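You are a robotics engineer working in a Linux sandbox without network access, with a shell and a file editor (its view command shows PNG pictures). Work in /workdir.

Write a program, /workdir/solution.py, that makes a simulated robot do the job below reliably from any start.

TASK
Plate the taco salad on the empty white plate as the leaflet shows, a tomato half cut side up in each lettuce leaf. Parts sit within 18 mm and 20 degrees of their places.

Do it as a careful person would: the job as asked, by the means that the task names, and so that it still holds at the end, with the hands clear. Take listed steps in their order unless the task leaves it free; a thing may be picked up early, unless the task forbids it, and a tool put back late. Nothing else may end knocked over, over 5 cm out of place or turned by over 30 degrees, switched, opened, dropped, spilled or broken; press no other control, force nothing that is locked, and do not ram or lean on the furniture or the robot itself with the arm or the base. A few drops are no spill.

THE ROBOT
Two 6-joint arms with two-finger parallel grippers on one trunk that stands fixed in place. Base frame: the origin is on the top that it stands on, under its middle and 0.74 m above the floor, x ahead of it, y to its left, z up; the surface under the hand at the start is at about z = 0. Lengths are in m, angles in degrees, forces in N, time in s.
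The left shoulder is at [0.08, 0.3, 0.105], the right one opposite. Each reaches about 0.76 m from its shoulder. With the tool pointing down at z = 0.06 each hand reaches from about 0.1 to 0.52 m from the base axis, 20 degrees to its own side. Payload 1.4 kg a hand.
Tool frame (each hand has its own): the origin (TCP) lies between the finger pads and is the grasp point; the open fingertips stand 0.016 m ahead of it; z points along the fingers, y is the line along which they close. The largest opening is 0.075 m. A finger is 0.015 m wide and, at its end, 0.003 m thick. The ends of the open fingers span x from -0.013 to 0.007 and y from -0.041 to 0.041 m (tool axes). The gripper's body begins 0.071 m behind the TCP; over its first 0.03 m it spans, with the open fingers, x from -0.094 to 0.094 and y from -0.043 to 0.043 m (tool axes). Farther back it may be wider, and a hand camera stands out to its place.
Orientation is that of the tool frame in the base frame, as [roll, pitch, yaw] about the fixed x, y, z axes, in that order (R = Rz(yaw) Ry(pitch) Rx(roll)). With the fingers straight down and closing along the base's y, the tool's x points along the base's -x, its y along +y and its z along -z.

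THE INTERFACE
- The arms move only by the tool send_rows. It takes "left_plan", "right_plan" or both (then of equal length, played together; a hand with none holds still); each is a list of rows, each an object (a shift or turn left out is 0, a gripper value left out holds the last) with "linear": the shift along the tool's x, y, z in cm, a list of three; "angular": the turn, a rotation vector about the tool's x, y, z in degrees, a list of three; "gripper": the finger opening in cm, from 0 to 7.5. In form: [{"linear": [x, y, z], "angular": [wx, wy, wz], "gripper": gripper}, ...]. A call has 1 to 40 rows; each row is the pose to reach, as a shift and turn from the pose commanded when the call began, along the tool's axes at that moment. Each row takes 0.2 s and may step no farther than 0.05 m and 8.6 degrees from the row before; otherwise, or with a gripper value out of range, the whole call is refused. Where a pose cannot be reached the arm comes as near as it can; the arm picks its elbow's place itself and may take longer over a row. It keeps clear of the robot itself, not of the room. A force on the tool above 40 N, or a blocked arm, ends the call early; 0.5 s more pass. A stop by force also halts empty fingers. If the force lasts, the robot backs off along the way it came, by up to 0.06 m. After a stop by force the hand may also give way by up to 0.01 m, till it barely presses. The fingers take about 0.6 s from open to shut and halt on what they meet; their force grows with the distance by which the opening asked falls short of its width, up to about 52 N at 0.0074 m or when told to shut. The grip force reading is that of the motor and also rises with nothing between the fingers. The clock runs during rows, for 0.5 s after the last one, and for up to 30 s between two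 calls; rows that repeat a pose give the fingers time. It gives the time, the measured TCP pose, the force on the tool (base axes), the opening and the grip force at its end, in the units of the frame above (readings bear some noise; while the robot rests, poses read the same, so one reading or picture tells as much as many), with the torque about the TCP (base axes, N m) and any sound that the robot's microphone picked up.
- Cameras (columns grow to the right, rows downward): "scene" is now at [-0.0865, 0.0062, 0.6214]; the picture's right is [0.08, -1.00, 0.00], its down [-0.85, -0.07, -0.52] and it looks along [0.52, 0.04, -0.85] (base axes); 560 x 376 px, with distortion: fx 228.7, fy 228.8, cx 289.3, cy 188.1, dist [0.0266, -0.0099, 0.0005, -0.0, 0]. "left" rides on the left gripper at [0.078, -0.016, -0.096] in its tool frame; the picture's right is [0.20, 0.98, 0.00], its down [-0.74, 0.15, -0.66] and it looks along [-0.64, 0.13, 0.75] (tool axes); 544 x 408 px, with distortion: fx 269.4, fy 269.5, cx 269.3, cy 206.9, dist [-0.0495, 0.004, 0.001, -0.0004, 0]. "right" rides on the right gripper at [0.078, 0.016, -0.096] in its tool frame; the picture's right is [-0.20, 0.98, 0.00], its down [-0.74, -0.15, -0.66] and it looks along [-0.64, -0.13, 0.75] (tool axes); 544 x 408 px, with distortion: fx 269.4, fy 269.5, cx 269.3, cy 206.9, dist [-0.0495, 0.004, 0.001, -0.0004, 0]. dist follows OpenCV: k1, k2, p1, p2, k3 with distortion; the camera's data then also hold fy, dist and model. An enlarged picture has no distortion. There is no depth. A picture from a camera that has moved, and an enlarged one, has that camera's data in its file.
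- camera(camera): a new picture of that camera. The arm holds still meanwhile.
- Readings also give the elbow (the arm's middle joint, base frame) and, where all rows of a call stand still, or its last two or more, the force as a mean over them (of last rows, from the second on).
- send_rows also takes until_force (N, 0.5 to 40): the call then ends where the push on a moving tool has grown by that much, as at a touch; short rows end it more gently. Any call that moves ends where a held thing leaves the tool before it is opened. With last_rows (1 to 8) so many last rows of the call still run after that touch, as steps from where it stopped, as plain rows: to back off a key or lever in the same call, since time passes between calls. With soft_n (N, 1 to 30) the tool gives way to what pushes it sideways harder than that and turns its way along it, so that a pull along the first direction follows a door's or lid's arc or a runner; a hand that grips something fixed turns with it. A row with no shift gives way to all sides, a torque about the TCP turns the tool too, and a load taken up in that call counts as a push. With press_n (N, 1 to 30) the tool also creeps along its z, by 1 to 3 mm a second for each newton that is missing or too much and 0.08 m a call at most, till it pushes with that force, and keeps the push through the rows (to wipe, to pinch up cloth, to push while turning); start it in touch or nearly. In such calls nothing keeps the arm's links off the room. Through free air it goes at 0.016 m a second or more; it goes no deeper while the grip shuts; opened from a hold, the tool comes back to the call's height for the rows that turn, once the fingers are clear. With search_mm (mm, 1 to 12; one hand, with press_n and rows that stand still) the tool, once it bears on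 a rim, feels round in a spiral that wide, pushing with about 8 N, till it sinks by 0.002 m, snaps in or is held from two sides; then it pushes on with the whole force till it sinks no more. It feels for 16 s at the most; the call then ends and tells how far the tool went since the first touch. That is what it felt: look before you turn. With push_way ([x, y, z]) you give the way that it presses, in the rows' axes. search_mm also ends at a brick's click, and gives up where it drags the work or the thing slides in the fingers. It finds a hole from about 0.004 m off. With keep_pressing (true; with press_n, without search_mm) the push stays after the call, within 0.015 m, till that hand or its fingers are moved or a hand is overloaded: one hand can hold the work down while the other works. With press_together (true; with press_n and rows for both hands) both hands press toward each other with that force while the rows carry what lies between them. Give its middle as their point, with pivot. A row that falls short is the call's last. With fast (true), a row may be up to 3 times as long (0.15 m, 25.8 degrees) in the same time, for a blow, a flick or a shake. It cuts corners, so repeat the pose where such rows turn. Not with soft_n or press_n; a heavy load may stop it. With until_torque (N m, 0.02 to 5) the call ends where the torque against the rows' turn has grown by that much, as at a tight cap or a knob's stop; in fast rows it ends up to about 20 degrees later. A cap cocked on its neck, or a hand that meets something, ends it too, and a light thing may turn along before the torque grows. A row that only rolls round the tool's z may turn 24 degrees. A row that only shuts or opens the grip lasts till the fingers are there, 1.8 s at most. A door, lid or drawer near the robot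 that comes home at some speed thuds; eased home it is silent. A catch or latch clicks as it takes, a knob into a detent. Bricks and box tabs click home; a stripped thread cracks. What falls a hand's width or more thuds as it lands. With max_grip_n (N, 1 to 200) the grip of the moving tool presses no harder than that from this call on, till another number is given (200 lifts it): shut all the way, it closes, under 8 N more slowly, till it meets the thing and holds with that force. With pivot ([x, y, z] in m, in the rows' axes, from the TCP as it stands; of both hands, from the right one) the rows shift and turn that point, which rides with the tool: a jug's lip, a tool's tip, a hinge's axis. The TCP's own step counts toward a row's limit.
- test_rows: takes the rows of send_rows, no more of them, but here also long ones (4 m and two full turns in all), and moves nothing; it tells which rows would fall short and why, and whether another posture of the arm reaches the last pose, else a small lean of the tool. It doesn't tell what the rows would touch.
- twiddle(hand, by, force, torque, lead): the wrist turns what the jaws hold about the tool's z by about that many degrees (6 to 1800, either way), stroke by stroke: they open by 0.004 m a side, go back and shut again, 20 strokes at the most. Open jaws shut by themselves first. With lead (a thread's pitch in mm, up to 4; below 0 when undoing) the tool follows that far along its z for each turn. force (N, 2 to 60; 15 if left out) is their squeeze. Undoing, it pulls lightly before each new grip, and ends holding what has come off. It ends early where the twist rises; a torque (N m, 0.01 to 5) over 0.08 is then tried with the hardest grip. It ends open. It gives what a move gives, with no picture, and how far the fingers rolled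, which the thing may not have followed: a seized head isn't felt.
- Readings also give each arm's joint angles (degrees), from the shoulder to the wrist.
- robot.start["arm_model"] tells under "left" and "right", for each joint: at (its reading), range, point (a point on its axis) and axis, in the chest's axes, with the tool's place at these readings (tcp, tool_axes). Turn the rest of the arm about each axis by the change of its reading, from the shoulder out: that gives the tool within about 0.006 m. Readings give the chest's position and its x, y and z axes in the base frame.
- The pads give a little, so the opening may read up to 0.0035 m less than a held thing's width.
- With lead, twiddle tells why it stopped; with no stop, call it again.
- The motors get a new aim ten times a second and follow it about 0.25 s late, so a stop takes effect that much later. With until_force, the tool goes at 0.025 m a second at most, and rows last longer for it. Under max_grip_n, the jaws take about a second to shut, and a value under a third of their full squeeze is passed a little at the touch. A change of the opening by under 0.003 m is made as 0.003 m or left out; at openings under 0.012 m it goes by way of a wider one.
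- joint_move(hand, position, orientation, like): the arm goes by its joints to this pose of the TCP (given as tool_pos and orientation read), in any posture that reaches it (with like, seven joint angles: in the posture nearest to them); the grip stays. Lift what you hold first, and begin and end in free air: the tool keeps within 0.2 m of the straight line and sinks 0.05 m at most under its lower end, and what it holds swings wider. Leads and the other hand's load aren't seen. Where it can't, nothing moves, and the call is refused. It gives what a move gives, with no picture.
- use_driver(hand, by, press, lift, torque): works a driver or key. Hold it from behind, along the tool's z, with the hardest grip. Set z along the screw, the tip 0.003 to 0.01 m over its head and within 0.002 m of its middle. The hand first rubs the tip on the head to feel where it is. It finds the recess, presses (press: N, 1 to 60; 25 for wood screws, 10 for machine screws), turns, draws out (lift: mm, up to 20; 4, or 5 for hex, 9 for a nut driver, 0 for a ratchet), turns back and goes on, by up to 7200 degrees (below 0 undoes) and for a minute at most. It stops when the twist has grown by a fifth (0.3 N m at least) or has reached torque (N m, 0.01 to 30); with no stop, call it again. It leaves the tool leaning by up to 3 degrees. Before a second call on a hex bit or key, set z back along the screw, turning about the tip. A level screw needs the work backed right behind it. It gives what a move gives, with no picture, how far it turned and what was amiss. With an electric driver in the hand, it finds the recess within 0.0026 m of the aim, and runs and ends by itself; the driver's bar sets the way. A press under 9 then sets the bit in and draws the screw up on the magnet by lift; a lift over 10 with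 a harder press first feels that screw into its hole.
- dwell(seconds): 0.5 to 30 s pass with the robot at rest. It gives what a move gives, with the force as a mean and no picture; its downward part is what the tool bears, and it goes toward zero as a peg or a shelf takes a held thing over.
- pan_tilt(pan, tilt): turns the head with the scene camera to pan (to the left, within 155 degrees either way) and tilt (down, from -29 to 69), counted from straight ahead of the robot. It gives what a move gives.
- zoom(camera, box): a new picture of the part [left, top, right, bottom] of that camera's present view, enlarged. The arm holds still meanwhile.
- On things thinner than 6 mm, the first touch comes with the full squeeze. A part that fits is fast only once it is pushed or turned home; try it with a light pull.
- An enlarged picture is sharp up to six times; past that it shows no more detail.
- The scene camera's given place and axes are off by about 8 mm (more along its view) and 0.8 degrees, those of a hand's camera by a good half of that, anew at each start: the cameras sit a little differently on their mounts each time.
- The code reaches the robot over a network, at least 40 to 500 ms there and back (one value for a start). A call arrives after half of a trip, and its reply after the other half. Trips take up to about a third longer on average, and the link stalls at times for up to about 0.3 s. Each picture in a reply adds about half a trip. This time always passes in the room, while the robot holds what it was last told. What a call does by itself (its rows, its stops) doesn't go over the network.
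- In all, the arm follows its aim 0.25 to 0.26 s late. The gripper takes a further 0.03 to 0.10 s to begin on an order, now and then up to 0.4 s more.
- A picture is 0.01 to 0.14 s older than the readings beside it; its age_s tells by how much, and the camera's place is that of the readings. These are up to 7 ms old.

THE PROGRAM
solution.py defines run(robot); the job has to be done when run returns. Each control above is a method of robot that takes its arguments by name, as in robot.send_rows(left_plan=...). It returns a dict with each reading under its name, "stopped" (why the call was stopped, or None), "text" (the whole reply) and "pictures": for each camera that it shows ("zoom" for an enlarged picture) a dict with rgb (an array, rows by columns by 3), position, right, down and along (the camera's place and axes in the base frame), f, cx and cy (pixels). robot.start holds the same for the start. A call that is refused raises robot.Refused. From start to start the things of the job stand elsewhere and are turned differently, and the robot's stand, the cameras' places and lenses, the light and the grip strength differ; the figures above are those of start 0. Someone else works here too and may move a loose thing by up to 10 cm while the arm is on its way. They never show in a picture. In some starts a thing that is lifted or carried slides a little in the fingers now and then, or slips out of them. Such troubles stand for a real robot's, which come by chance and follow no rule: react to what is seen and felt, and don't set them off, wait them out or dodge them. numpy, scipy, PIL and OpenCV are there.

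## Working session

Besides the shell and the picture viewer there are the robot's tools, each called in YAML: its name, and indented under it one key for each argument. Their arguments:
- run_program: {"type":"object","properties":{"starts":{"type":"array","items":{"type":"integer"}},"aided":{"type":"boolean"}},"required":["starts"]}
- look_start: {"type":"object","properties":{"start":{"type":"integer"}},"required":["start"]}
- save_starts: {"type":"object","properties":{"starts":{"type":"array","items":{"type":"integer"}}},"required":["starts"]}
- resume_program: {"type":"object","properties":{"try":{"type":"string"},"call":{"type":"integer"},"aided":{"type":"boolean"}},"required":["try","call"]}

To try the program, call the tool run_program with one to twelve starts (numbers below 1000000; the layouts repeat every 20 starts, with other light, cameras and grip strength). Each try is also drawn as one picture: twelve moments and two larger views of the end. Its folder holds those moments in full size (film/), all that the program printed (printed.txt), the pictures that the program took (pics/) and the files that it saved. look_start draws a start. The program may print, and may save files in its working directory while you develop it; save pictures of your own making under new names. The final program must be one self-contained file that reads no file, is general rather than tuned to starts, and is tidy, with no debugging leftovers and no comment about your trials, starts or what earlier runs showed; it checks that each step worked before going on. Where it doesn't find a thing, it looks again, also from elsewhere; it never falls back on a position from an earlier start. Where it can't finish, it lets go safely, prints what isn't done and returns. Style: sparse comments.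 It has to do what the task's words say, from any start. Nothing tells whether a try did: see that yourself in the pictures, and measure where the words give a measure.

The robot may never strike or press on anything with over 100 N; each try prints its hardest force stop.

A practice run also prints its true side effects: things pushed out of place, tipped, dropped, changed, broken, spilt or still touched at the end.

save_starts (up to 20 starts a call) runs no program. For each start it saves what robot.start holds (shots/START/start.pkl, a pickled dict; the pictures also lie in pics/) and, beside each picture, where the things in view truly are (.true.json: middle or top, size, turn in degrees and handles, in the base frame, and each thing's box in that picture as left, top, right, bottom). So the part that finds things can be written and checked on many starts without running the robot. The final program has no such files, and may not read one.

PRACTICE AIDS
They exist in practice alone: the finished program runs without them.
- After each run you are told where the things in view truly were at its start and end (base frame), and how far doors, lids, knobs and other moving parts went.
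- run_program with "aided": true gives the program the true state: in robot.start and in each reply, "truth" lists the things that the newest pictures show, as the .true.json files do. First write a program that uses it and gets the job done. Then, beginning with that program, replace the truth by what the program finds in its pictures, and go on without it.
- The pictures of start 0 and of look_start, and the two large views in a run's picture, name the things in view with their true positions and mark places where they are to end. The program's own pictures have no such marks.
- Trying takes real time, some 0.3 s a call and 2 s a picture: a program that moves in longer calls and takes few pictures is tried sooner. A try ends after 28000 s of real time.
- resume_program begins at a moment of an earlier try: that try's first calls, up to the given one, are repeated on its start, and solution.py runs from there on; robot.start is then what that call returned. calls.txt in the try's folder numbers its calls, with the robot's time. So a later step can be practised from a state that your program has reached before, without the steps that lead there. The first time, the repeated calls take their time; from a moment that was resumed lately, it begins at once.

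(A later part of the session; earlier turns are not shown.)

View /tmp/a.png

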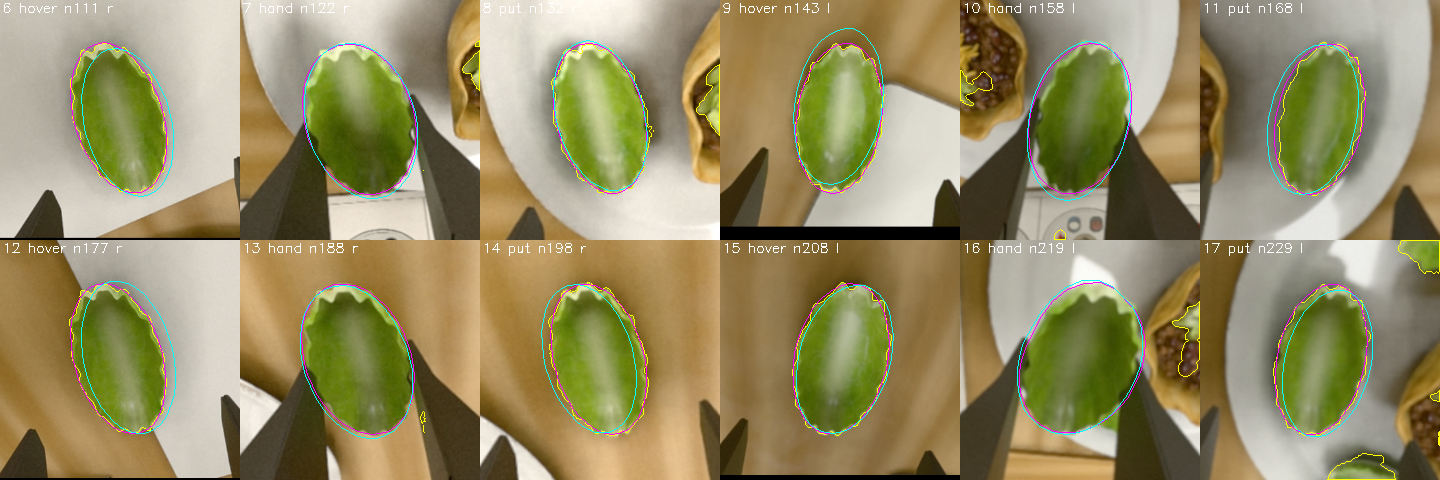

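```bash
cd /workdir; ls; wc -l src/*.py; cat build.sh; cat src/a_base.py src/b_arm.py
```

```text
__pycache__
build.sh
dev
pics
runs
shots
solution.py
src
start0
  210 src/a_base.py
  248 src/b_arm.py
  241 src/c_vision.py
  155 src/d_calib.py
  235 src/e_table.py
  213 src/f_plan.py
  398 src/g_main.py
 1700 total
#!/bin/sh
cd /workdir
if [ "$1" = final ]; then cat src/*.py | grep -v '#D$' > solution.py; else cat src/*.py dev/spy.py > solution.py; fi
python -m py_compile solution.py
"""Plates the taco salad as the leaflet shows."""
import contextlib

import cv2
import numpy as np
from scipy.ndimage import map_coordinates
from scipy.optimize import least_squares
from scipy.spatial.transform import Rotation

DEG = np.pi / 180
UP = np.array([0.0, 0.0, 1.0])
DOWN = np.diag([-1.0, 1.0, -1.0])


# ---------------------------------------------------------------- geometry

def rot(vector):
    vector = np.asarray(vector, float)
    if vector.ndim == 1:
        return cv2.Rodrigues(vector)[0]
    return Rotation.from_rotvec(vector).as_matrix()


def rotvec(matrix):
    return Rotation.from_matrix(matrix).as_rotvec()


def rot_z(angle):
    return rot(np.multiply.outer(angle, UP))


def pose(R=None, p=(0.0, 0.0, 0.0)):
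    R, p = np.eye(3) if R is None else R, np.asarray(p, float)
    T = np.zeros(np.broadcast_shapes(R.shape[:-2], p.shape[:-1]) + (4, 4))
    T[..., :3, :3], T[..., :3, 3], T[..., 3, 3] = R, p, 1.0
    return T


def inv(T):
    return np.linalg.inv(T)


def apply(T, points):
    moved = points @ T[..., :3, :3].swapaxes(-1, -2)
    return moved + (T[:3, 3] if T.ndim == 2 else T[..., None, :3, 3])


def shifted(T, by):
    return pose(p=by) @ T


def nudged(T, x):
    """T shifted by x[:3] and turned about its own origin by x[3:6], both in base axes."""
    return pose(rot(x[..., 3:6]) @ T[:3, :3], T[:3, 3] + x[..., :3])


def wrap(angle, period=2 * np.pi):
    return (angle + period / 2) % period - period / 2


def heading(angle):
    return np.stack([np.cos(angle), np.sin(angle), np.zeros_like(angle)], -1)


def swing(axis):
    """The shortest turn that takes the vertical to this axis."""
    across = np.cross(UP, axis)
    size = np.linalg.norm(across, axis=-1, keepdims=True)
    return across / np.maximum(size, 1e-9) * np.arctan2(size, axis[..., 2:])


def tilt_of(T):
    return np.arccos(np.clip(T[..., 2, 2], -1, 1))


def yaw_of(T):
    R = rot(-swing(T[:3, 2])) @ T[:3, :3]
    return np.arctan2(R[1, 0], R[0, 0])


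def levelled(T):
    return pose(rot_z(yaw_of(T)), T[:3, 3])


def turn_from(T, poses):
    return 0.0 if T is None else np.linalg.norm(rotvec(poses[..., :3, :3] @ T[:3, :3].T), axis=-1)


def gap(a, b):
    """The distance between two poses, seen from above."""
    return np.linalg.norm(a[:2, 3] - b[:2, 3])


def ring(a, z, b=None, count=48):
    t = np.linspace(0, 2 * np.pi, count, endpoint=False)
    return np.stack([a * np.cos(t), (a if b is None else b) * np.sin(t), np.full(count, z)], 1)


class View:
    """A picture with its camera's lens and pose."""

    def __init__(self, picture, white=None):
        self.rgb, self.white = picture['rgb'], white
        self.size = np.array(self.rgb.shape[1::-1])
        self.focal = np.array([picture['f'], picture.get('fy', picture['f'])])
        self.centre = np.array([picture['cx'], picture['cy']])
        self.dist = np.array(picture.get('dist', np.zeros(5)), float)
        axes = np.array([picture['right'], picture['down'], picture['along']]).T
        self.given = self.T = pose(rot(rotvec(axes)), picture['position'])
        self.blocked = np.zeros(self.rgb.shape[:2], bool)

    def flat(self, points, T=None):
        """Base-frame points on the camera's image plane at unit depth."""
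        T = self.T if T is None else T
        local = (points - T[:3, 3]) @ T[:3, :3]
        return local[..., :2] / np.maximum(local[..., 2:], 0.01)

    def project(self, points, T=None):
        xy = self.flat(points, T)
        x, y = xy[..., 0], xy[..., 1]
        r2 = np.minimum(x * x + y * y, 2.5)
        k1, k2, p1, p2, k3 = self.dist
        radial = 1 + r2 * (k1 + r2 * (k2 + r2 * k3))
        bent = np.stack([x * radial + 2 * p1 * x * y + p2 * (r2 + 2 * x * x),
                         y * radial + 2 * p2 * x * y + p1 * (r2 + 2 * y * y)], -1)
        return bent * self.focal + self.centre

    def unbend(self, pixels):
        xy = (np.asarray(pixels, float).reshape(-1, 1, 2) - self.centre) / self.focal
        return cv2.undistortPoints(xy, np.eye(3), self.dist)[:, 0]

    def rays(self, pixels):
        xy = self.unbend(pixels)
        return np.c_[xy, np.ones(len(xy))] @ self.T[:3, :3].T

    def on_level(self, pixels, z):
        rays = self.rays(pixels)
        return self.T[:3, 3] + rays * (z - self.T[2, 3]) / np.minimum(rays[:, 2:], -0.02)

    def box(self, points):
        pixels = self.project(points)
        low = np.clip(pixels.min(0), 0, self.size - 40)
        return [int(edge) for edge in (*low, *np.clip(pixels.max(0), low + 40, self.size))]

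    def cover(self, points):
        """The pixels that the convex hull of these points covers."""
        mask = np.zeros(self.rgb.shape[:2], np.uint8)
        pixels = np.clip(self.project(points), -8000, 8000).round().astype(np.int32)
        return cv2.fillConvexPoly(mask, cv2.convexHull(pixels), 1).astype(bool)


# -------------------------------------------------------------- kinematics

class Chain:
    """Forward and closed-form inverse kinematics of one arm."""

    USED = [0, 1, 3, 4, 5, 6]
    SQUARE = np.array([0, 0, 90, 90, 90, 0]) * DEG

    def __init__(self, start, side):
        model = start['arm_model'][side]
        chest = pose(np.array(start['chest axes']).T, start['chest position'])
        self.at = np.radians(model['at'])[self.USED]
        self.limits = np.radians(model['range'])[self.USED]
        self.points = apply(chest, np.array(model['point'])[self.USED])
        axes = np.array(model['axis'])[self.USED] @ chest[:3, :3].T
        self.axes = axes / np.linalg.norm(axes, axis=1, keepdims=True)
        self.tool = chest @ pose(rot(rotvec(np.array(model['tool_axes']).T)), model['tcp'])

        links = self.links(self.SQUARE)
        points = np.array([apply(T, p) for T, p in zip(links, self.points)])
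        axes = np.array([T[:3, :3] @ a for T, a in zip(links, self.axes)])
        self.signs = np.sign(axes.sum(1))
        self.base = points[0] * [1, 1, 0]
        wrist = np.array([points[5, 0], points[5, 1], points[4, 2]])
        self.wrist = apply(inv(links[-1] @ self.tool), wrist)
        plane = [complex(p[0] - self.base[0], p[2]) for p in (*points[1:4], wrist)]
        self.shoulder, (self.upper, self.fore, self.last) = plane[0], np.diff(plane)

    def links(self, q):
        T, result = np.eye(4), []
        for R, p in zip(rot(self.axes * (q - self.at)[:, None]), self.points):
            T = T @ pose(R, p - R @ p)
            result.append(T)
        return result

    def forward(self, q):
        return self.links(q)[-1] @ self.tool

    def azimuth(self, T):
        w = T[..., :3, :3] @ self.wrist + T[..., :3, 3] - self.base
        return np.arctan2(w[..., 1], w[..., 0])

    def inverse(self, T):
        w = T[..., :3, :3] @ self.wrist + T[..., :3, 3] - self.base
        azimuth = np.arctan2(w[..., 1], w[..., 0])
        R = rot_z(-azimuth) @ T[..., :3, :3] @ DOWN
        pitch = np.arctan2(R[..., 0, 2], R[..., 2, 2])
        sway = -np.arcsin(np.clip(R[..., 1, 2], -1, 1))
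        roll = np.arctan2(R[..., 1, 0], R[..., 1, 1])
        span = np.hypot(w[..., 0], w[..., 1]) + 1j * w[..., 2] - self.last * np.exp(-1j * pitch) - self.shoulder
        a, b = abs(self.upper), abs(self.fore)
        bend = np.arccos(np.clip((abs(span) ** 2 - a * a - b * b) / (2 * a * b), -1, 1))
        lift = np.angle(self.upper * (a + b * np.exp(-1j * bend)) / span)
        elbow = bend - np.angle(self.upper / self.fore)
        turns = np.stack([azimuth, lift, elbow, pitch - lift - elbow, sway, roll], -1)
        return self.SQUARE + self.signs * turns

    def margin(self, q):
        return np.minimum(q - self.limits[:, 0], self.limits[:, 1] - q).min(-1)


# -------------------------------------------------------------------- arms

TOUCH = 0.55


class Trouble(Exception):
    pass


def finger_points(opening, side):
    sections = [(0.016, -0.008, 0.006, 0.003), (0.006, -0.014, 0.007, 0.0042), (-0.004, -0.02, 0.007, 0.0054),
                (-0.016, -0.027, 0.008, 0.007), (-0.026, -0.033, 0.009, 0.0105), (-0.036, -0.039, 0.01, 0.014),
                (-0.047, -0.045, 0.011, 0.018), (-0.06, -0.052, 0.014, 0.023)]
    return np.array([[x, side * (opening / 2 + out), z] for z, back, front, thick in sections
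                     for x, out in ((back, 0), (back, thick), ((back + front) / 2, thick), (front, thick), (front, 0))])


RAIL = np.array([[x, y, -0.071] for x in np.linspace(-0.09, 0.016, 5) for y in (-0.06, 0, 0.06)])
BODY = np.vstack([RAIL] + [[[x, y, z] for y in (-0.032, 0, 0.032)]
                           for x, z in ((0.066, -0.08), (0.1, -0.1), (-0.125, -0.15), (-0.16, -0.15))])


def rows_for(poses, shift, turn):
    """How many rows of this length each step between these poses takes."""
    steps = inv(poses[:-1]) @ poses[1:]
    return np.maximum(np.linalg.norm(steps[:, :3, 3], axis=1) / shift, turn_from(np.eye(4), steps) / turn)


class Head:
    """The scene camera."""

    def __init__(self, robot):
        self.robot, self.seat, self.white, self.view = robot, np.eye(4), None, None

    def look(self):
        self.view = View(self.robot.camera(camera='scene')['pictures']['scene'], self.white)
        self.view.T = self.view.given @ self.seat
        return self.view

    def zoom(self, points):
        view = View(self.robot.zoom(camera='scene', box=self.view.box(points))['pictures']['zoom'], self.white)
        view.T = self.view.given @ self.seat @ inv(self.view.given) @ view.given
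        return view


class Arm:
    """One arm. Poses given to it and read from it are true ones, by its calibration."""

    def __init__(self, robot, side):
        self.robot, self.side = robot, side
        self.chain = Chain(robot.start, side)
        self.outward = np.sign(self.chain.base[1])
        self.offsets, self.errors = np.zeros(6), []
        self.take(robot.start)
        self.aim = self.read
        self.lens = View(robot.start['pictures'][side])
        self.mount = self.lens.T = inv(self.read) @ self.lens.given
        self.seat, self.white = np.eye(4), None
        self.reserve = 4 * DEG
        self.parked = False

    def take(self, reply):
        R = Rotation.from_euler('xyz', reply[self.side + '_orientation'], degrees=True).as_matrix()
        self.read = pose(R, reply[self.side + '_tool_pos'])
        self.width, self.squeeze = reply[self.side + '_gripper_width'], reply[self.side + '_grasp_force']
        self.reply = reply  #D

    def true_pose(self, read, offsets):
        q = self.chain.inverse(read)
        return self.chain.forward(q + offsets) @ inv(self.chain.forward(q)) @ read

    def error_at(self, T):
        """What the calibration is off by here, going by the errors seen nearby."""
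        return sum((np.multiply.outer(np.exp(-((T[..., :2, 3] - spot) ** 2).sum(-1) / 0.2 ** 2), error)
                    for spot, error in self.errors), np.zeros(3))

    def correct(self, error):
        """Notes that the hand is this far from where it was reckoned."""
        self.errors.append((self.true_pose(self.read, self.offsets)[:2, 3], error))

    def reckon(self, read):
        T = self.true_pose(read, self.offsets)
        return shifted(T, self.error_at(T))

    @property
    def tool(self):
        return self.reckon(self.read)

    def settle(self):
        """Waits till the arm has stopped swaying."""
        for _ in range(5):
            before = self.read
            self.take(self.robot.dwell(seconds=0.5))
            if np.linalg.norm((self.read - before)[:3, 3]) < 0.0015:
                return

    def look(self, points=None):
        """A view from the hand, enlarged on these points if any are given."""
        self.settle()
        if points is None:
            picture = self.robot.camera(camera=self.side)['pictures'][self.side]
        else:
            box = self.lens.box(apply(inv(self.tool @ self.seat), points))
            picture = self.robot.zoom(camera=self.side, box=box)['pictures']['zoom']
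        view = View(picture, self.white)
        view.T = self.tool @ self.seat @ inv(self.read) @ view.given
        if self.white is not None:
            own = view.cover(apply(self.tool, RAIL))
            for side in (-1, 1):
                own |= view.cover(apply(self.tool, finger_points(self.width, side)))
            dark = (blurred(view.rgb, 0.8) / self.white).max(2) < 0.3
            view.blocked = grown(grown(own, view.focal[0] / 40) & dark, view.focal[0] / 130)
        return view

    def slack(self, T):
        """How far the wrist and the elbow, and how far all joints, stay from their limits. A straight arm sways."""
        q = self.chain.inverse(shifted(T, -self.error_at(T)))
        stretch = np.minimum(self.chain.limits[3, 1] - np.maximum(q[..., 3], q[..., 3] - self.offsets[3] - DEG),
                             (q[..., 2] - 20 * DEG) / 3) - self.reserve
        rest = np.minimum(self.chain.margin(q), self.chain.margin(q - self.offsets)) - 3 * DEG
        return stretch, np.minimum(stretch, rest)

    def leaned(self, T):
        """The poses T, leaned outward just as far as the wrist needs to reach them."""
        result = T.reshape(-1, 4, 4).copy()
        for _ in range(110):
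            short = self.slack(result)[0] < 0
            if not short.any():
                break
            axis = heading(self.chain.azimuth(result[short]) - np.pi / 2)
            result[short, :3, :3] = rot(axis * DEG / 2) @ result[short, :3, :3]
        return result.reshape(T.shape)

    def between(self, A, B):
        """Close-set poses from A to B, along a line that keeps off the arm's foot."""
        t = np.linspace(0, 1, 60)
        ends = []
        for T in (A, B):
            x, y, z = T[:3, 3] - self.chain.base
            local = pose(rot_z(-np.arctan2(y, x)) @ T[:3, :3] @ DOWN)
            ends.append(np.r_[np.arctan2(y, x), np.hypot(x, y), z, yaw_of(local), swing(local[:3, 2])])
        (a0, r0, z0), (a1, r1, z1) = ends[0][:3], ends[1][:3]
        mix = ends[0] + np.outer(t, ends[1] - ends[0])
        sweep = np.clip(abs(a1 - a0), 1e-4, 3.0)
        radius = r0 * r1 * np.sin(sweep) / (r0 * np.sin(t * sweep) + r1 * np.sin((1 - t) * sweep))
        radius = np.maximum(radius, min(r0, r1, 0.26))
        R = rot_z(mix[:, 0]) @ rot(mix[:, 4:]) @ rot_z(mix[:, 3]) @ DOWN
        return pose(R, self.chain.base + heading(mix[:, 0]) * radius[:, None] + np.outer(mix[:, 2], UP))

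    def rows(self, poses):
        steps = inv(self.aim) @ np.array(poses)
        turns = rotvec(steps[:, :3, :3])
        for before, turn in zip(turns, turns[1:]):
            if np.linalg.norm(turn - before) > np.pi:
                turn *= 1 - 2 * np.pi / np.linalg.norm(turn)
        return [{'linear': (T[:3, 3] * 100).tolist(), 'angular': np.degrees(turn).tolist()}
                for T, turn in zip(steps, turns)]

    def send(self, poses, grip=None, **options):
        """Plays these poses, given as the motors read them. Tells whether all were played."""
        for first in range(0, len(poses), 40):
            rows = self.rows(poses[first:first + 40])
            if grip is not None:
                rows = [dict(row, gripper=float(np.clip(grip * 100, 0, 7.5))) for row in rows]
            reply = self.robot.send_rows(**{self.side + '_plan': rows}, **options)
            self.take(reply)
            if reply['stopped'] or 'out of reach' in reply['text']:
                log('  SHORT', [line for line in reply['text'].split('\n') if 'out of reach' in line])  #D
                self.aim = self.read
                return False
            self.aim = poses[first + len(rows) - 1]
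        return True

    def trace(self, goals):
        """Close-set poses through these goals, and the joints' readings at them."""
        starts = (self.reckon(self.aim), *goals)
        path = self.leaned(np.concatenate([self.between(A, B) for A, B in zip(starts, goals)]))
        error = self.error_at(shifted(path, -self.error_at(path)))
        return path, self.chain.inverse(shifted(path, -error)) - self.offsets

    def reaches(self, *goals):
        """Whether the arm gets through these poses without meeting the robot."""
        q = self.trace(goals)[1]
        rows = self.rows([self.chain.forward(row) for row in q[np.linspace(0, len(q) - 1, 36).astype(int)]])
        return 'fall short' not in self.robot.test_rows(**{self.side + '_plan': rows})['text']

    def move(self, *goals, speed=0.2, grip=None):
        """Goes through these poses with a soft start and stop. Tells whether it got there."""
        path, q = self.trace(goals)
        elbow = np.abs(np.diff(q[:, 2])) / np.sin(q[1:, 2].clip(0.3, np.pi / 2)) / (0.8 * speed)
        along = np.r_[0, np.cumsum(np.maximum(rows_for(path, 0.2 * speed, 7.5 * DEG), elbow) + 1e-9)]
        self.parked = False
        for count in range(int(along[-1]) + 3, 2 * int(along[-1]) + 20):
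            pace = np.minimum(1, np.minimum(0.4 * (np.arange(count) + 1), 0.25 * (count - np.arange(count))))
            marks = np.cumsum(pace) / pace.sum() * along[-1]
            joints = np.stack([np.interp(marks, along, joint) for joint in q.T], 1)
            poses = np.array([self.aim] + [self.chain.forward(row) for row in joints])
            if rows_for(poses, 0.049, 8.4 * DEG).max() < 1:
                break
        return self.send(poses[1:], grip)

    def approach(self, goal, back):
        """Comes slowly onto the goal, taking out the error that shows at a stop shortly before it."""
        near = shifted(goal, back)
        if not self.move(near, speed=0.1):
            return False
        self.settle()
        miss = self.tool[:3, 3] - near[:3, 3]
        log('  miss', miss * 1e3, np.degrees(rotvec(self.tool[:3, :3] @ near[:3, :3].T)), level=2)  #D
        if turn_from(near, self.tool) > 8 * DEG:
            self.reserve += 2 * DEG
            return False
        if np.linalg.norm(miss) > 0.018 or not self.move(shifted(goal, -miss), speed=0.04):
            return False
        rest = self.tool[:3, 3] - goal[:3, 3]
        log('  at', rest * 1e3, self.reply[self.side + '_contact_force'], self.reply['stopped'], level=2)  #D
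        if np.abs(rest).max() > 0.0025:
            self.move(shifted(goal, -miss - np.clip(rest, -0.004, 0.004)), speed=0.04)
            log('  miss', miss * 1e3, rest * 1e3, 'then', (self.tool[:3, 3] - goal[:3, 3]) * 1e3)  #D
        return self.tool[2, 3] < goal[2, 3] + 0.008

    def grip(self, opening, **options):
        self.send([self.aim], opening, **options)

    def pinch(self, width):
        """Closes on soft food in the gripper's least steps. Longer ones, or one more from a touch, would crush it."""
        opening = width + 0.0062
        for _ in range(4):
            self.grip(opening)
            for _ in range(6):
                if self.squeeze < TOUCH and self.width > width - 0.008:
                    self.grip(self.width - 0.0024)
                    log('  step', self.width, self.squeeze, level=2)  #D
            if not TOUCH <= self.squeeze < 1.8:
                return
            log('  touch', self.width * 1e3, self.squeeze)  #D
            opening = self.width + 0.0036 + 0.0007 * self.squeeze

    def release(self):
        self.grip(np.clip(self.width + 0.009, 0.016, 0.075))
        self.send([self.aim], max_grip_n=200)

    def folded(self, azimuth, radius=0.17):
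        """A pose over the table with the hand turned sideways, so that it stands out least."""
        return pose(rot_z(azimuth - self.outward * np.pi / 2) @ DOWN,
                    self.chain.base + radius * heading(azimuth) + 0.15 * UP)
```

```bash
cd /workdir; cat src/g_main.py
```

```text
# ----------------------------------------------------------------- the job

MOST_TRIES = 5


def name_of(place):
    kind, bearing = place
    return kind if bearing is None else f'{kind} at {bearing} degrees'


class Cook:
    def __init__(self, robot):
        self.robot = robot
        self.head = Head(robot)
        self.arms = [Arm(robot, side) for side in ('left', 'right')]
        self.table = Table(self.head)
        self.planner = Planner(self.table, self.arms)
        self.tries = {place: 0 for step in STEPS for place in step}
        self.passed = set()

    def park(self):
        """Swings the arms aside, out of the head's sight and out of each other's way."""
        for arm in self.arms:
            for _ in range(3):
                if not arm.parked:
                    arm.parked = arm.move(*self.planner.way(arm, arm.folded(arm.outward * 110 * DEG, 0.28)), grip=0.075)
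                if not arm.parked:
                    front = arm.folded(-arm.outward * 0.7, 0.25)
                    arm.move(shifted(arm.tool, 0.3 * (front - arm.tool)[:3, 3] * [1, 1, 0]), speed=0.08)
            if not arm.parked:
                raise Trouble(f'the {arm.side} arm is blocked')

    def find_setting(self):
        """Finds the plate and the leaflet."""
        table = self.table
        for pan, tilt in ((8, 54), (-20, 50), (35, 50), (8, 40)):
            self.robot.pan_tilt(pan=pan, tilt=tilt)
            view = self.head.look()
            table.plate = find_plate(view)
            table.leaflet = None if table.plate is None else find_leaflet(view, table.plate)
            if table.leaflet is not None:
                self.head.white = plate_colour(view, table.plate)
                return
        raise Trouble('the plate or the leaflet was not found')

    def view_plate(self, arm):
        """Views of the plate from the hand and from the head, taken while the plate stood still."""
        table = self.table
        for _ in range(4):
            x, y, _ = table.plate - arm.chain.base
            shots = []
            for roll, back, height in ((-1.2, 0.07, 0.1), (0.0, 0.08, 0.11), (1.2, 0.07, 0.1), (0.3, 0.075, 0.075)):
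                yaw = np.arctan2(y, x) + roll * arm.outward
                tool = pose(rot_z(yaw) @ DOWN, table.plate - back * heading(yaw) + height * UP)
                arm.move(*(self.planner.way(arm, tool) if arm.parked else [tool]))
                shots.append((arm.look(), arm.read))
            self.park()
            moved = table.follow_plate(self.head.look())
            overview = self.head.zoom(ring(0.17, 0.02) + table.plate)
            if max(moved, table.follow_plate(overview)) < 0.008:
                arm.white = np.mean([plate_colour(view, table.plate) for view, _ in shots], 0)
                return arm, shots, overview
        raise Trouble('the plate does not stand still')

    def prepare(self):
        table = self.table
        self.park()
        self.find_setting()
        calibrate(self.head, [self.view_plate(arm) for arm in self.arms])
        table.follow_plate(self.head.look())
        found = find_leaflet(self.head.view, table.plate)
        table.leaflet = table.leaflet if found is None else found
        table.facing = table_direction(self.head.view, yaw_of(table.leaflet))
        log('facing', table.facing / DEG, round(yaw_of(table.leaflet) / DEG, 1), 'plate', table.plate * 1e3)  #D

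    def search_by_hand(self, kind):
        """Looks over the table from the hands, for a part that the head doesn't see."""
        table, planner = self.table, self.planner
        for arm in self.arms:
            side = arm.outward
            to_plate = arm.chain.azimuth(pose(DOWN, table.plate))
            for azimuth, out in ((to_plate, 0.42), (to_plate, 0.2), (-1.2 * side, 0.2), (-0.3 * side, 0.25),
                                 (-0.2 * side, 0.42), (0.3 * side, 0.4), (0.4 * side, 0.2), (1.1 * side, 0.2)):
                tool = arm.leaned(pose(rot_z(azimuth) @ DOWN, arm.chain.base + out * heading(azimuth) + 0.13 * UP))
                room = min(planner.hand_room(tool[None], 0.075, None, tool)[0], planner.wall_room(tool))
                if kind in table.missing() and room > 0.02:
                    arm.move(*planner.way(arm, tool))
                    table.detect([Matcher(arm.look(), tool[:3, 3] * [1, 1, 0])])
            self.park()

    def target(self, place):
        """The pose that the leaflet shows for this place; a tomato's is the middle of the leaf that lies there."""
        kind, bearing = place
        angle = (bearing or 0) * DEG
        out = 0 if bearing is None else CIRCLE
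        T = self.table.layout @ pose(rot_z(angle + FACING.get(kind, 0)), out * heading(angle))
        leaf = self.occupant(('leaf', bearing), 1.5) if kind == 'tomato' else None
        if leaf:
            return resting(kind, pose(T[:3, :3], leaf.T[:3, 3]), FLOOR + LEAF_FLOOR)
        return resting(kind, T, FLOOR)

    def fault(self, part, place):
        """How far the part is from this place, as a share of what is allowed."""
        target = self.target(place)
        turn = wrap(yaw_of(part.T) - yaw_of(target), PERIOD[part.kind]) if part.kind in PERIOD else 0.0
        return max(gap(part.T, target) / 0.018, abs(turn) / (20 * DEG), tilt_of(part.T) / (32 * DEG))

    def occupant(self, place, leeway=None):
        leeway = leeway or (0.82 if place in self.passed or self.tries[place] > 1.9 else 0.62)
        return next((part for part in self.table.parts
                     if part.kind == place[0] and self.fault(part, place) < leeway), None)

    def open_places(self):
        """The places still to be filled in the first step that has any."""
        self.passed |= {place for place in self.tries if self.occupant(place)}
        for step in STEPS:
            places = [place for place in step if not self.occupant(place) and self.tries[place] < MOST_TRIES]
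            if places:
                return places
        return []

    def choose(self, places):
        """The next move: the place, the part, the arm, and the spot to stop at if it can't go straight there."""
        table, transfer = self.table, self.planner.transfer
        settled = [self.occupant(place, None if tries < MOST_TRIES else 2) for place, tries in self.tries.items()]
        pairs = [(place, part, self.target(place)) for place in places for part in table.parts
                 if part.kind == place[0] and part not in settled]
        pairs = ([pair for pair in pairs if gap(pair[1].T, pair[2]) < 0.04]
                 or [pair for pair in pairs if table.on_plate(pair[1].T)] or pairs)
        options = [(transfer(arm, part, target)[0] + 8 * gap(part.T, target), place, part, arm, None)
                   for place, part, target in pairs for arm in self.arms]
        direct = min((option[0] for option in options), default=0)
        for part, (place, _, target) in {pair[1]: pair for pair in pairs}.items():
            if direct > (NEVER if part.stops else 6) and part.stops < 4:
                spot = self.planner.halfway(part, target)
                options += [(transfer(arm, part, spot, True)[0] + 4.5 + 8 * gap(part.T, target), place, part, arm, spot)
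                            for arm in self.arms]
        log('options', [(round(o[0], 1), o[1][1], o[3].side[0], o[4] is not None) for o in sorted(options, key=lambda o: o[0])[:2]])  #D
        return min(options, key=lambda option: option[0])[1:] if options else None

    def grasp_in_reach(self, arm, part, target, free, keep):
        """The cheapest tool pose on the part at which the arm stays clear of the robot."""
        planner = self.planner
        for _ in range(8):
            cost, tool = planner.transfer(arm, part, target, free, keep)
            if cost > 80:
                planner.failed = [(which, T, min(weight, 10)) for which, T, weight in planner.failed]
                break
            if planner.body_room(tool) > 0.06 or arm.reaches(*self.way_above(arm, tool), tool):
                return tool
            log('  refused', round(cost, 1), round(self.planner.body_room(tool) * 1e3))  #D
            planner.avoid(arm, tool, 100)
        raise Trouble(f'no grasp on the {part.kind} is in reach')

    def way_above(self, arm, tool):
        above = shifted(tool, 0.06 * UP)
        if arm.parked:
            return self.planner.way(arm, above)
        return [shifted(arm.tool, 0.02 * UP), shifted(above, 0.02 * UP), above]

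    def hover(self, arm, part, tool):
        """Looks at the part from above this tool pose, and corrects the hand's reckoning by it."""
        if not arm.move(*self.way_above(arm, tool)):
            self.planner.avoid(arm, tool, 20)
            raise Trouble(f'the hand did not get above the {part.kind}')
        before = part.T
        matcher = Matcher(arm.look(part.surroundings(0.04)), part.T[:3, 3])
        seen = self.table.track(matcher, part, 0.012, close=True)
        log('  hover', part.kind, seen, part.verdict, 'shift', (part.T - before)[:3, 3] * 1e3, 'z', round(part.points[:, 2].min() * 1e3, 1), 'tilt', round(tilt_of(part.T) / DEG), truth_of(part))  #D
        keep_view('hover', matcher.view, part, before, arm)  #D
        if seen is False:
            self.table.parts.remove(part)
            self.table.disproved.append(part)
        if seen is False or seen is None and not self.table.on_plate(part.T):
            self.planner.avoid(arm, tool, 3)
            raise Trouble(f'the {part.kind} is not where it was')
        error = (before - part.T)[:3, 3] * [1, 1, 0]
        arm.correct(error)
        part.T = shifted(part.T, error)

    def plan_pick(self, arm, part, target, free):
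        """The tool's pose and opening for the grasp, checked by the hand's camera."""
        tool = self.grasp_in_reach(arm, part, target, free, None)
        for _ in range(3):
            self.hover(arm, part, tool)
            planned, tool = tool, self.grasp_in_reach(arm, part, target, free, tool)
            if gap(tool, arm.tool) < 0.035 and turn_from(planned, tool) < 25 * DEG:
                width = WIDTH[part.kind]
                room = self.planner.hand_room(tool[None], width + 0.011, part, part.T)[0]
                return tool, width + (0.0092 if room < 0.004 else 2 * min(room + 0.002, 0.011))
        raise Trouble(f'the {part.kind} does not show clearly')

    def pick(self, arm, part, tool, opening):
        arm.move(shifted(tool, -0.04 * tool[:3, 2]), grip=opening, speed=0.1)
        there = arm.approach(tool, -0.02 * tool[:3, 2])
        if there:
            close_on(arm, part, tool)
        held = there and holding(arm, part)
        log('  shut', held, arm.width, arm.squeeze, 'tilt', slant(tool), 'opening', round(opening * 1e3), 'elbow', round(arm.chain.inverse(tool)[2] / DEG))  #D
        if not held:
            self.planner.avoid(arm, tool, 3)
            raise Trouble(f'the fingers missed the {part.kind}')

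    def in_hand(self, arm, part, grasp, view):
        """The grasp as the hand's camera shows it. Its distance from the camera is taken as known."""
        expected = arm.tool @ inv(grasp)
        matcher = Matcher(view, expected[:3, 3])
        sight = (expected - view.T)[:3, 3] / np.linalg.norm((expected - view.T)[:3, 3])
        loose = 0.12 if part.kind in PERIOD else 0.03

        def cost(poses):
            slid = (poses - expected)[:, :3, 3]
            return (matcher.misfit(part.kind, poses) + (slid @ sight / 0.006) ** 2
                    + 0.02 * np.log1p((slid ** 2).sum(1) / 0.003 ** 2) + 0.03 * (turn_from(expected, poses) / loose) ** 2)

        T = search(cost, expected, np.repeat([0.004, loose], 3))
        verdict = matcher.verdict(part.kind, T)
        log('  in hand', round(verdict, 2), arm.tool[:3, :3].T @ (T - expected)[:3, 3] * 1e3, np.degrees(arm.tool[:3, :3].T @ rotvec(T[:3, :3] @ expected[:3, :3].T)), arm.width, arm.squeeze, truth_of(Part(part.kind, T)))  #D
        keep_view('hand', view, Part(part.kind, T), expected, arm)  #D
        if verdict > 1.1 and not holding(arm, part):
            raise Trouble(f'the {part.kind} slipped')
        return inv(T) @ arm.tool if verdict <= 1.1 else grasp

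    def carry(self, arm, part, end):
        """Brings the part to above this tool pose."""
        grasp = inv(part.T) @ arm.tool
        for speed in (0.15, 0.06):
            arrived = arm.move(*self.planner.route(arm, part, arm.tool, end), speed=speed)
            part.T = arm.tool @ inv(grasp)
            if arrived:
                return
            if not holding(arm, part):
                raise Trouble(f'the {part.kind} slipped')
        raise Trouble(f'the arm was stopped with the {part.kind}')

    def align(self, arm, view):
        """Corrects the hand's reckoning and its view by the plate's rim. Tells whether the rim is where it should be."""
        plate = self.table.plate
        ahead = (PLATE_RIM + plate)[(PLATE_RIM + plate - view.T[:3, 3]) @ view.T[:3, 2] > 0.04]
        due = np.isfinite(sample(woodiness(view), view.project(ahead))).sum() if len(ahead) else 0
        fits = [match_rim(view, plate, arm.tool[:3, 3], *settings)
                for settings in (((0.004, 0.012), (14, 7, 3)), ((0.008, 0.015), (30, 14, 7, 3)))]
        counts = [len(edges[0]) for edges, _ in fits]
        best = int(counts[1] > 1.2 * counts[0])
        error = fits[best][1][:3]
        log('  rim', counts, due, error * 1e3)  #D
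        if counts[best] > max(18, 0.35 * due) and np.linalg.norm(error) < 0.03:
            arm.correct(error)
            view.T = shifted(view.T, error)
            return True
        return due < 30

    def put(self, arm, part, target, free):
        grasp, tool = inv(part.T) @ arm.tool, None
        for _ in range(4):
            planned, (cost, tool) = tool, self.planner.set_down(arm, part, grasp, target, free, tool)
            log('  set down', round(cost, 1), 'tilt', slant(tool), 'lean', round(tilt_of(tool @ inv(grasp)) / DEG), 'off', ((tool @ inv(grasp)) - target)[:3, 3] * 1e3, 'elbow', round(arm.chain.inverse(tool)[2] / DEG), level=1 if planned is not None else 2)  #D
            if cost > 80:
                raise Trouble(f'there is no way to set the {part.kind} down')
            if planned is not None and gap(tool, arm.tool) < 0.025 and turn_from(planned, tool) < 20 * DEG:
                break
            self.carry(arm, part, tool)
            view = arm.look()
            grasp = self.in_hand(arm, part, grasp, view)
            view.blocked |= grown(view.cover(apply(arm.tool @ inv(grasp), SHAPES[part.kind])), 12)
            found = self.align(arm, view)
            part.T = arm.tool @ inv(grasp)
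            if not found and not free:
                raise Trouble('the plate is not where it was')
        self.lower(arm, part, shifted(tool, 0.001 * UP))
        part.T = resting(part.kind, levelled(part.T), apply(target, SHAPES[part.kind])[:, 2].min())
        self.let_go(arm)
        arm.move(shifted(arm.tool, 0.025 * UP), grip=0.075)
        view = arm.look()
        if self.align(arm, view):
            self.table.track(Matcher(view, part.T[:3, 3]), part, 0.005, close=True)
        log('  put', part.verdict, (part.T - target)[:3, 3] * 1e3, 'yaw', round(wrap(yaw_of(part.T) - yaw_of(target), np.pi) / DEG), 'tilt', round(tilt_of(part.T) / DEG), truth_of(part))  #D
        keep_view('put', view, part, target, arm)  #D

    def lower(self, arm, part, tool):
        """Comes down with the part onto this tool pose."""
        grasp = inv(part.T) @ arm.tool
        arm.move(shifted(tool, UP * (arm.tool[2, 3] - tool[2, 3])), speed=0.1)
        if not arm.approach(tool, 0.014 * UP) and holding(arm, part) and arm.tool[2, 3] > tool[2, 3] + 0.006:
            arm.approach(tool, 0.014 * UP)
        part.T = arm.tool @ inv(grasp)
        if holding(arm, part) and arm.tool[2, 3] > tool[2, 3] + 0.012:
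            raise Trouble(f'the {part.kind} did not come down')

    def let_go(self, arm):
        arm.release()
        back = shifted(arm.tool, -0.025 * arm.tool[:3, 2])
        arm.move(back, shifted(back, 0.025 * UP), speed=0.08)

    def put_back(self, arm, part, start):
        """Returns a part that is still held to where it was taken from."""
        try:
            if holding(arm, part):
                self.carry(arm, part, start)
                self.lower(arm, part, shifted(start, 0.001 * UP))
        except Trouble as trouble:
            print(trouble)

    def bring(self, place, part, arm, spot):
        """Moves the part to its place, or to this spot on the way."""
        table, free = self.table, spot is not None
        target = spot if free else self.target(place)
        tool, opening = self.plan_pick(arm, part, target, free)
        if self.occupant(place) is part:
            return
        self.tries[place] += 0 if free else 0.6
        riders = [(other, inv(part.T) @ other.T) for other in table.parts
                  if other.kind == 'tomato' and holds(part, other.T)]
        start = None
        try:
            self.pick(arm, part, tool, opening)
            start = tool
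            for rider, _ in riders:
                table.parts.remove(rider)
            self.put(arm, part, target, free)
        except (Trouble, self.robot.Refused):
            if start is not None:
                self.put_back(arm, part, start)
            self.let_go(arm)
            raise
        finally:
            for rider, seat in riders * (start is not None):
                rider.T = part.T @ seat
                table.parts.append(rider)

    def work(self):
        self.prepare()
        for _ in range(50):
            self.park()
            self.table.survey()
            report(self)  #D
            places = self.open_places()
            if not places:
                return
            choice = self.choose(places)
            if choice is None:
                self.tries[places[0]] += 2
                self.search_by_hand(places[0][0])
                continue
            place, part, arm, spot = choice
            self.tries[place] += 0.4 if spot is None else 0.2
            part.stops += spot is not None
            try:
                self.bring(*choice)
            except (Trouble, self.robot.Refused) as trouble:
                print(f'{trouble}; looking again')
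                arm.errors.clear()


def hook(arm, bowl, tool):
    """Takes the brittle bowl without squeezing it: it hangs by its wall, jammed between the nearly shut fingers."""
    grasp = inv(bowl.T) @ tool
    arm.grip(0.0135)
    arm.grip(WIDTH['bowl'])
    log('  narrowed', arm.width, arm.squeeze)  #D
    for goal in (canted(tool, bowl), shifted(canted(tool, bowl), 0.022 * UP)):
        if not arm.move(goal, speed=0.04):
            arm.move(goal, speed=0.04)
        log('  canted', arm.width, arm.squeeze)  #D
    bowl.T = arm.tool @ inv(grasp)


def close_on(arm, part, tool):
    if part.kind == 'bowl':
        hook(arm, part, tool)
    elif part.kind in SQUEEZE:
        arm.grip(0, max_grip_n=SQUEEZE[part.kind])
        arm.settle()
    else:
        arm.pinch(WIDTH[part.kind])


def holding(arm, part):
    if part.kind == 'bowl':
        return arm.squeeze > 1.8
    return arm.squeeze >= TOUCH and -0.011 < arm.width - WIDTH[part.kind] < 0.005


def run(robot):
    robot = Spy(robot)  #D
    cook = Cook(robot)
    atexit.register(final, cook)  #D
    try:
        cook.work()
        undone = [name_of(place) for place in cook.tries if not cook.occupant(place, 1)]
        print('Not done: ' + ', '.join(undone) if undone else 'The taco salad is plated.')
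    except (Trouble, robot.Refused) as trouble:
        print(f'The salad is not plated: {trouble}')
    with contextlib.suppress(Trouble, robot.Refused):
        cook.park()
    final(cook)  #D
```

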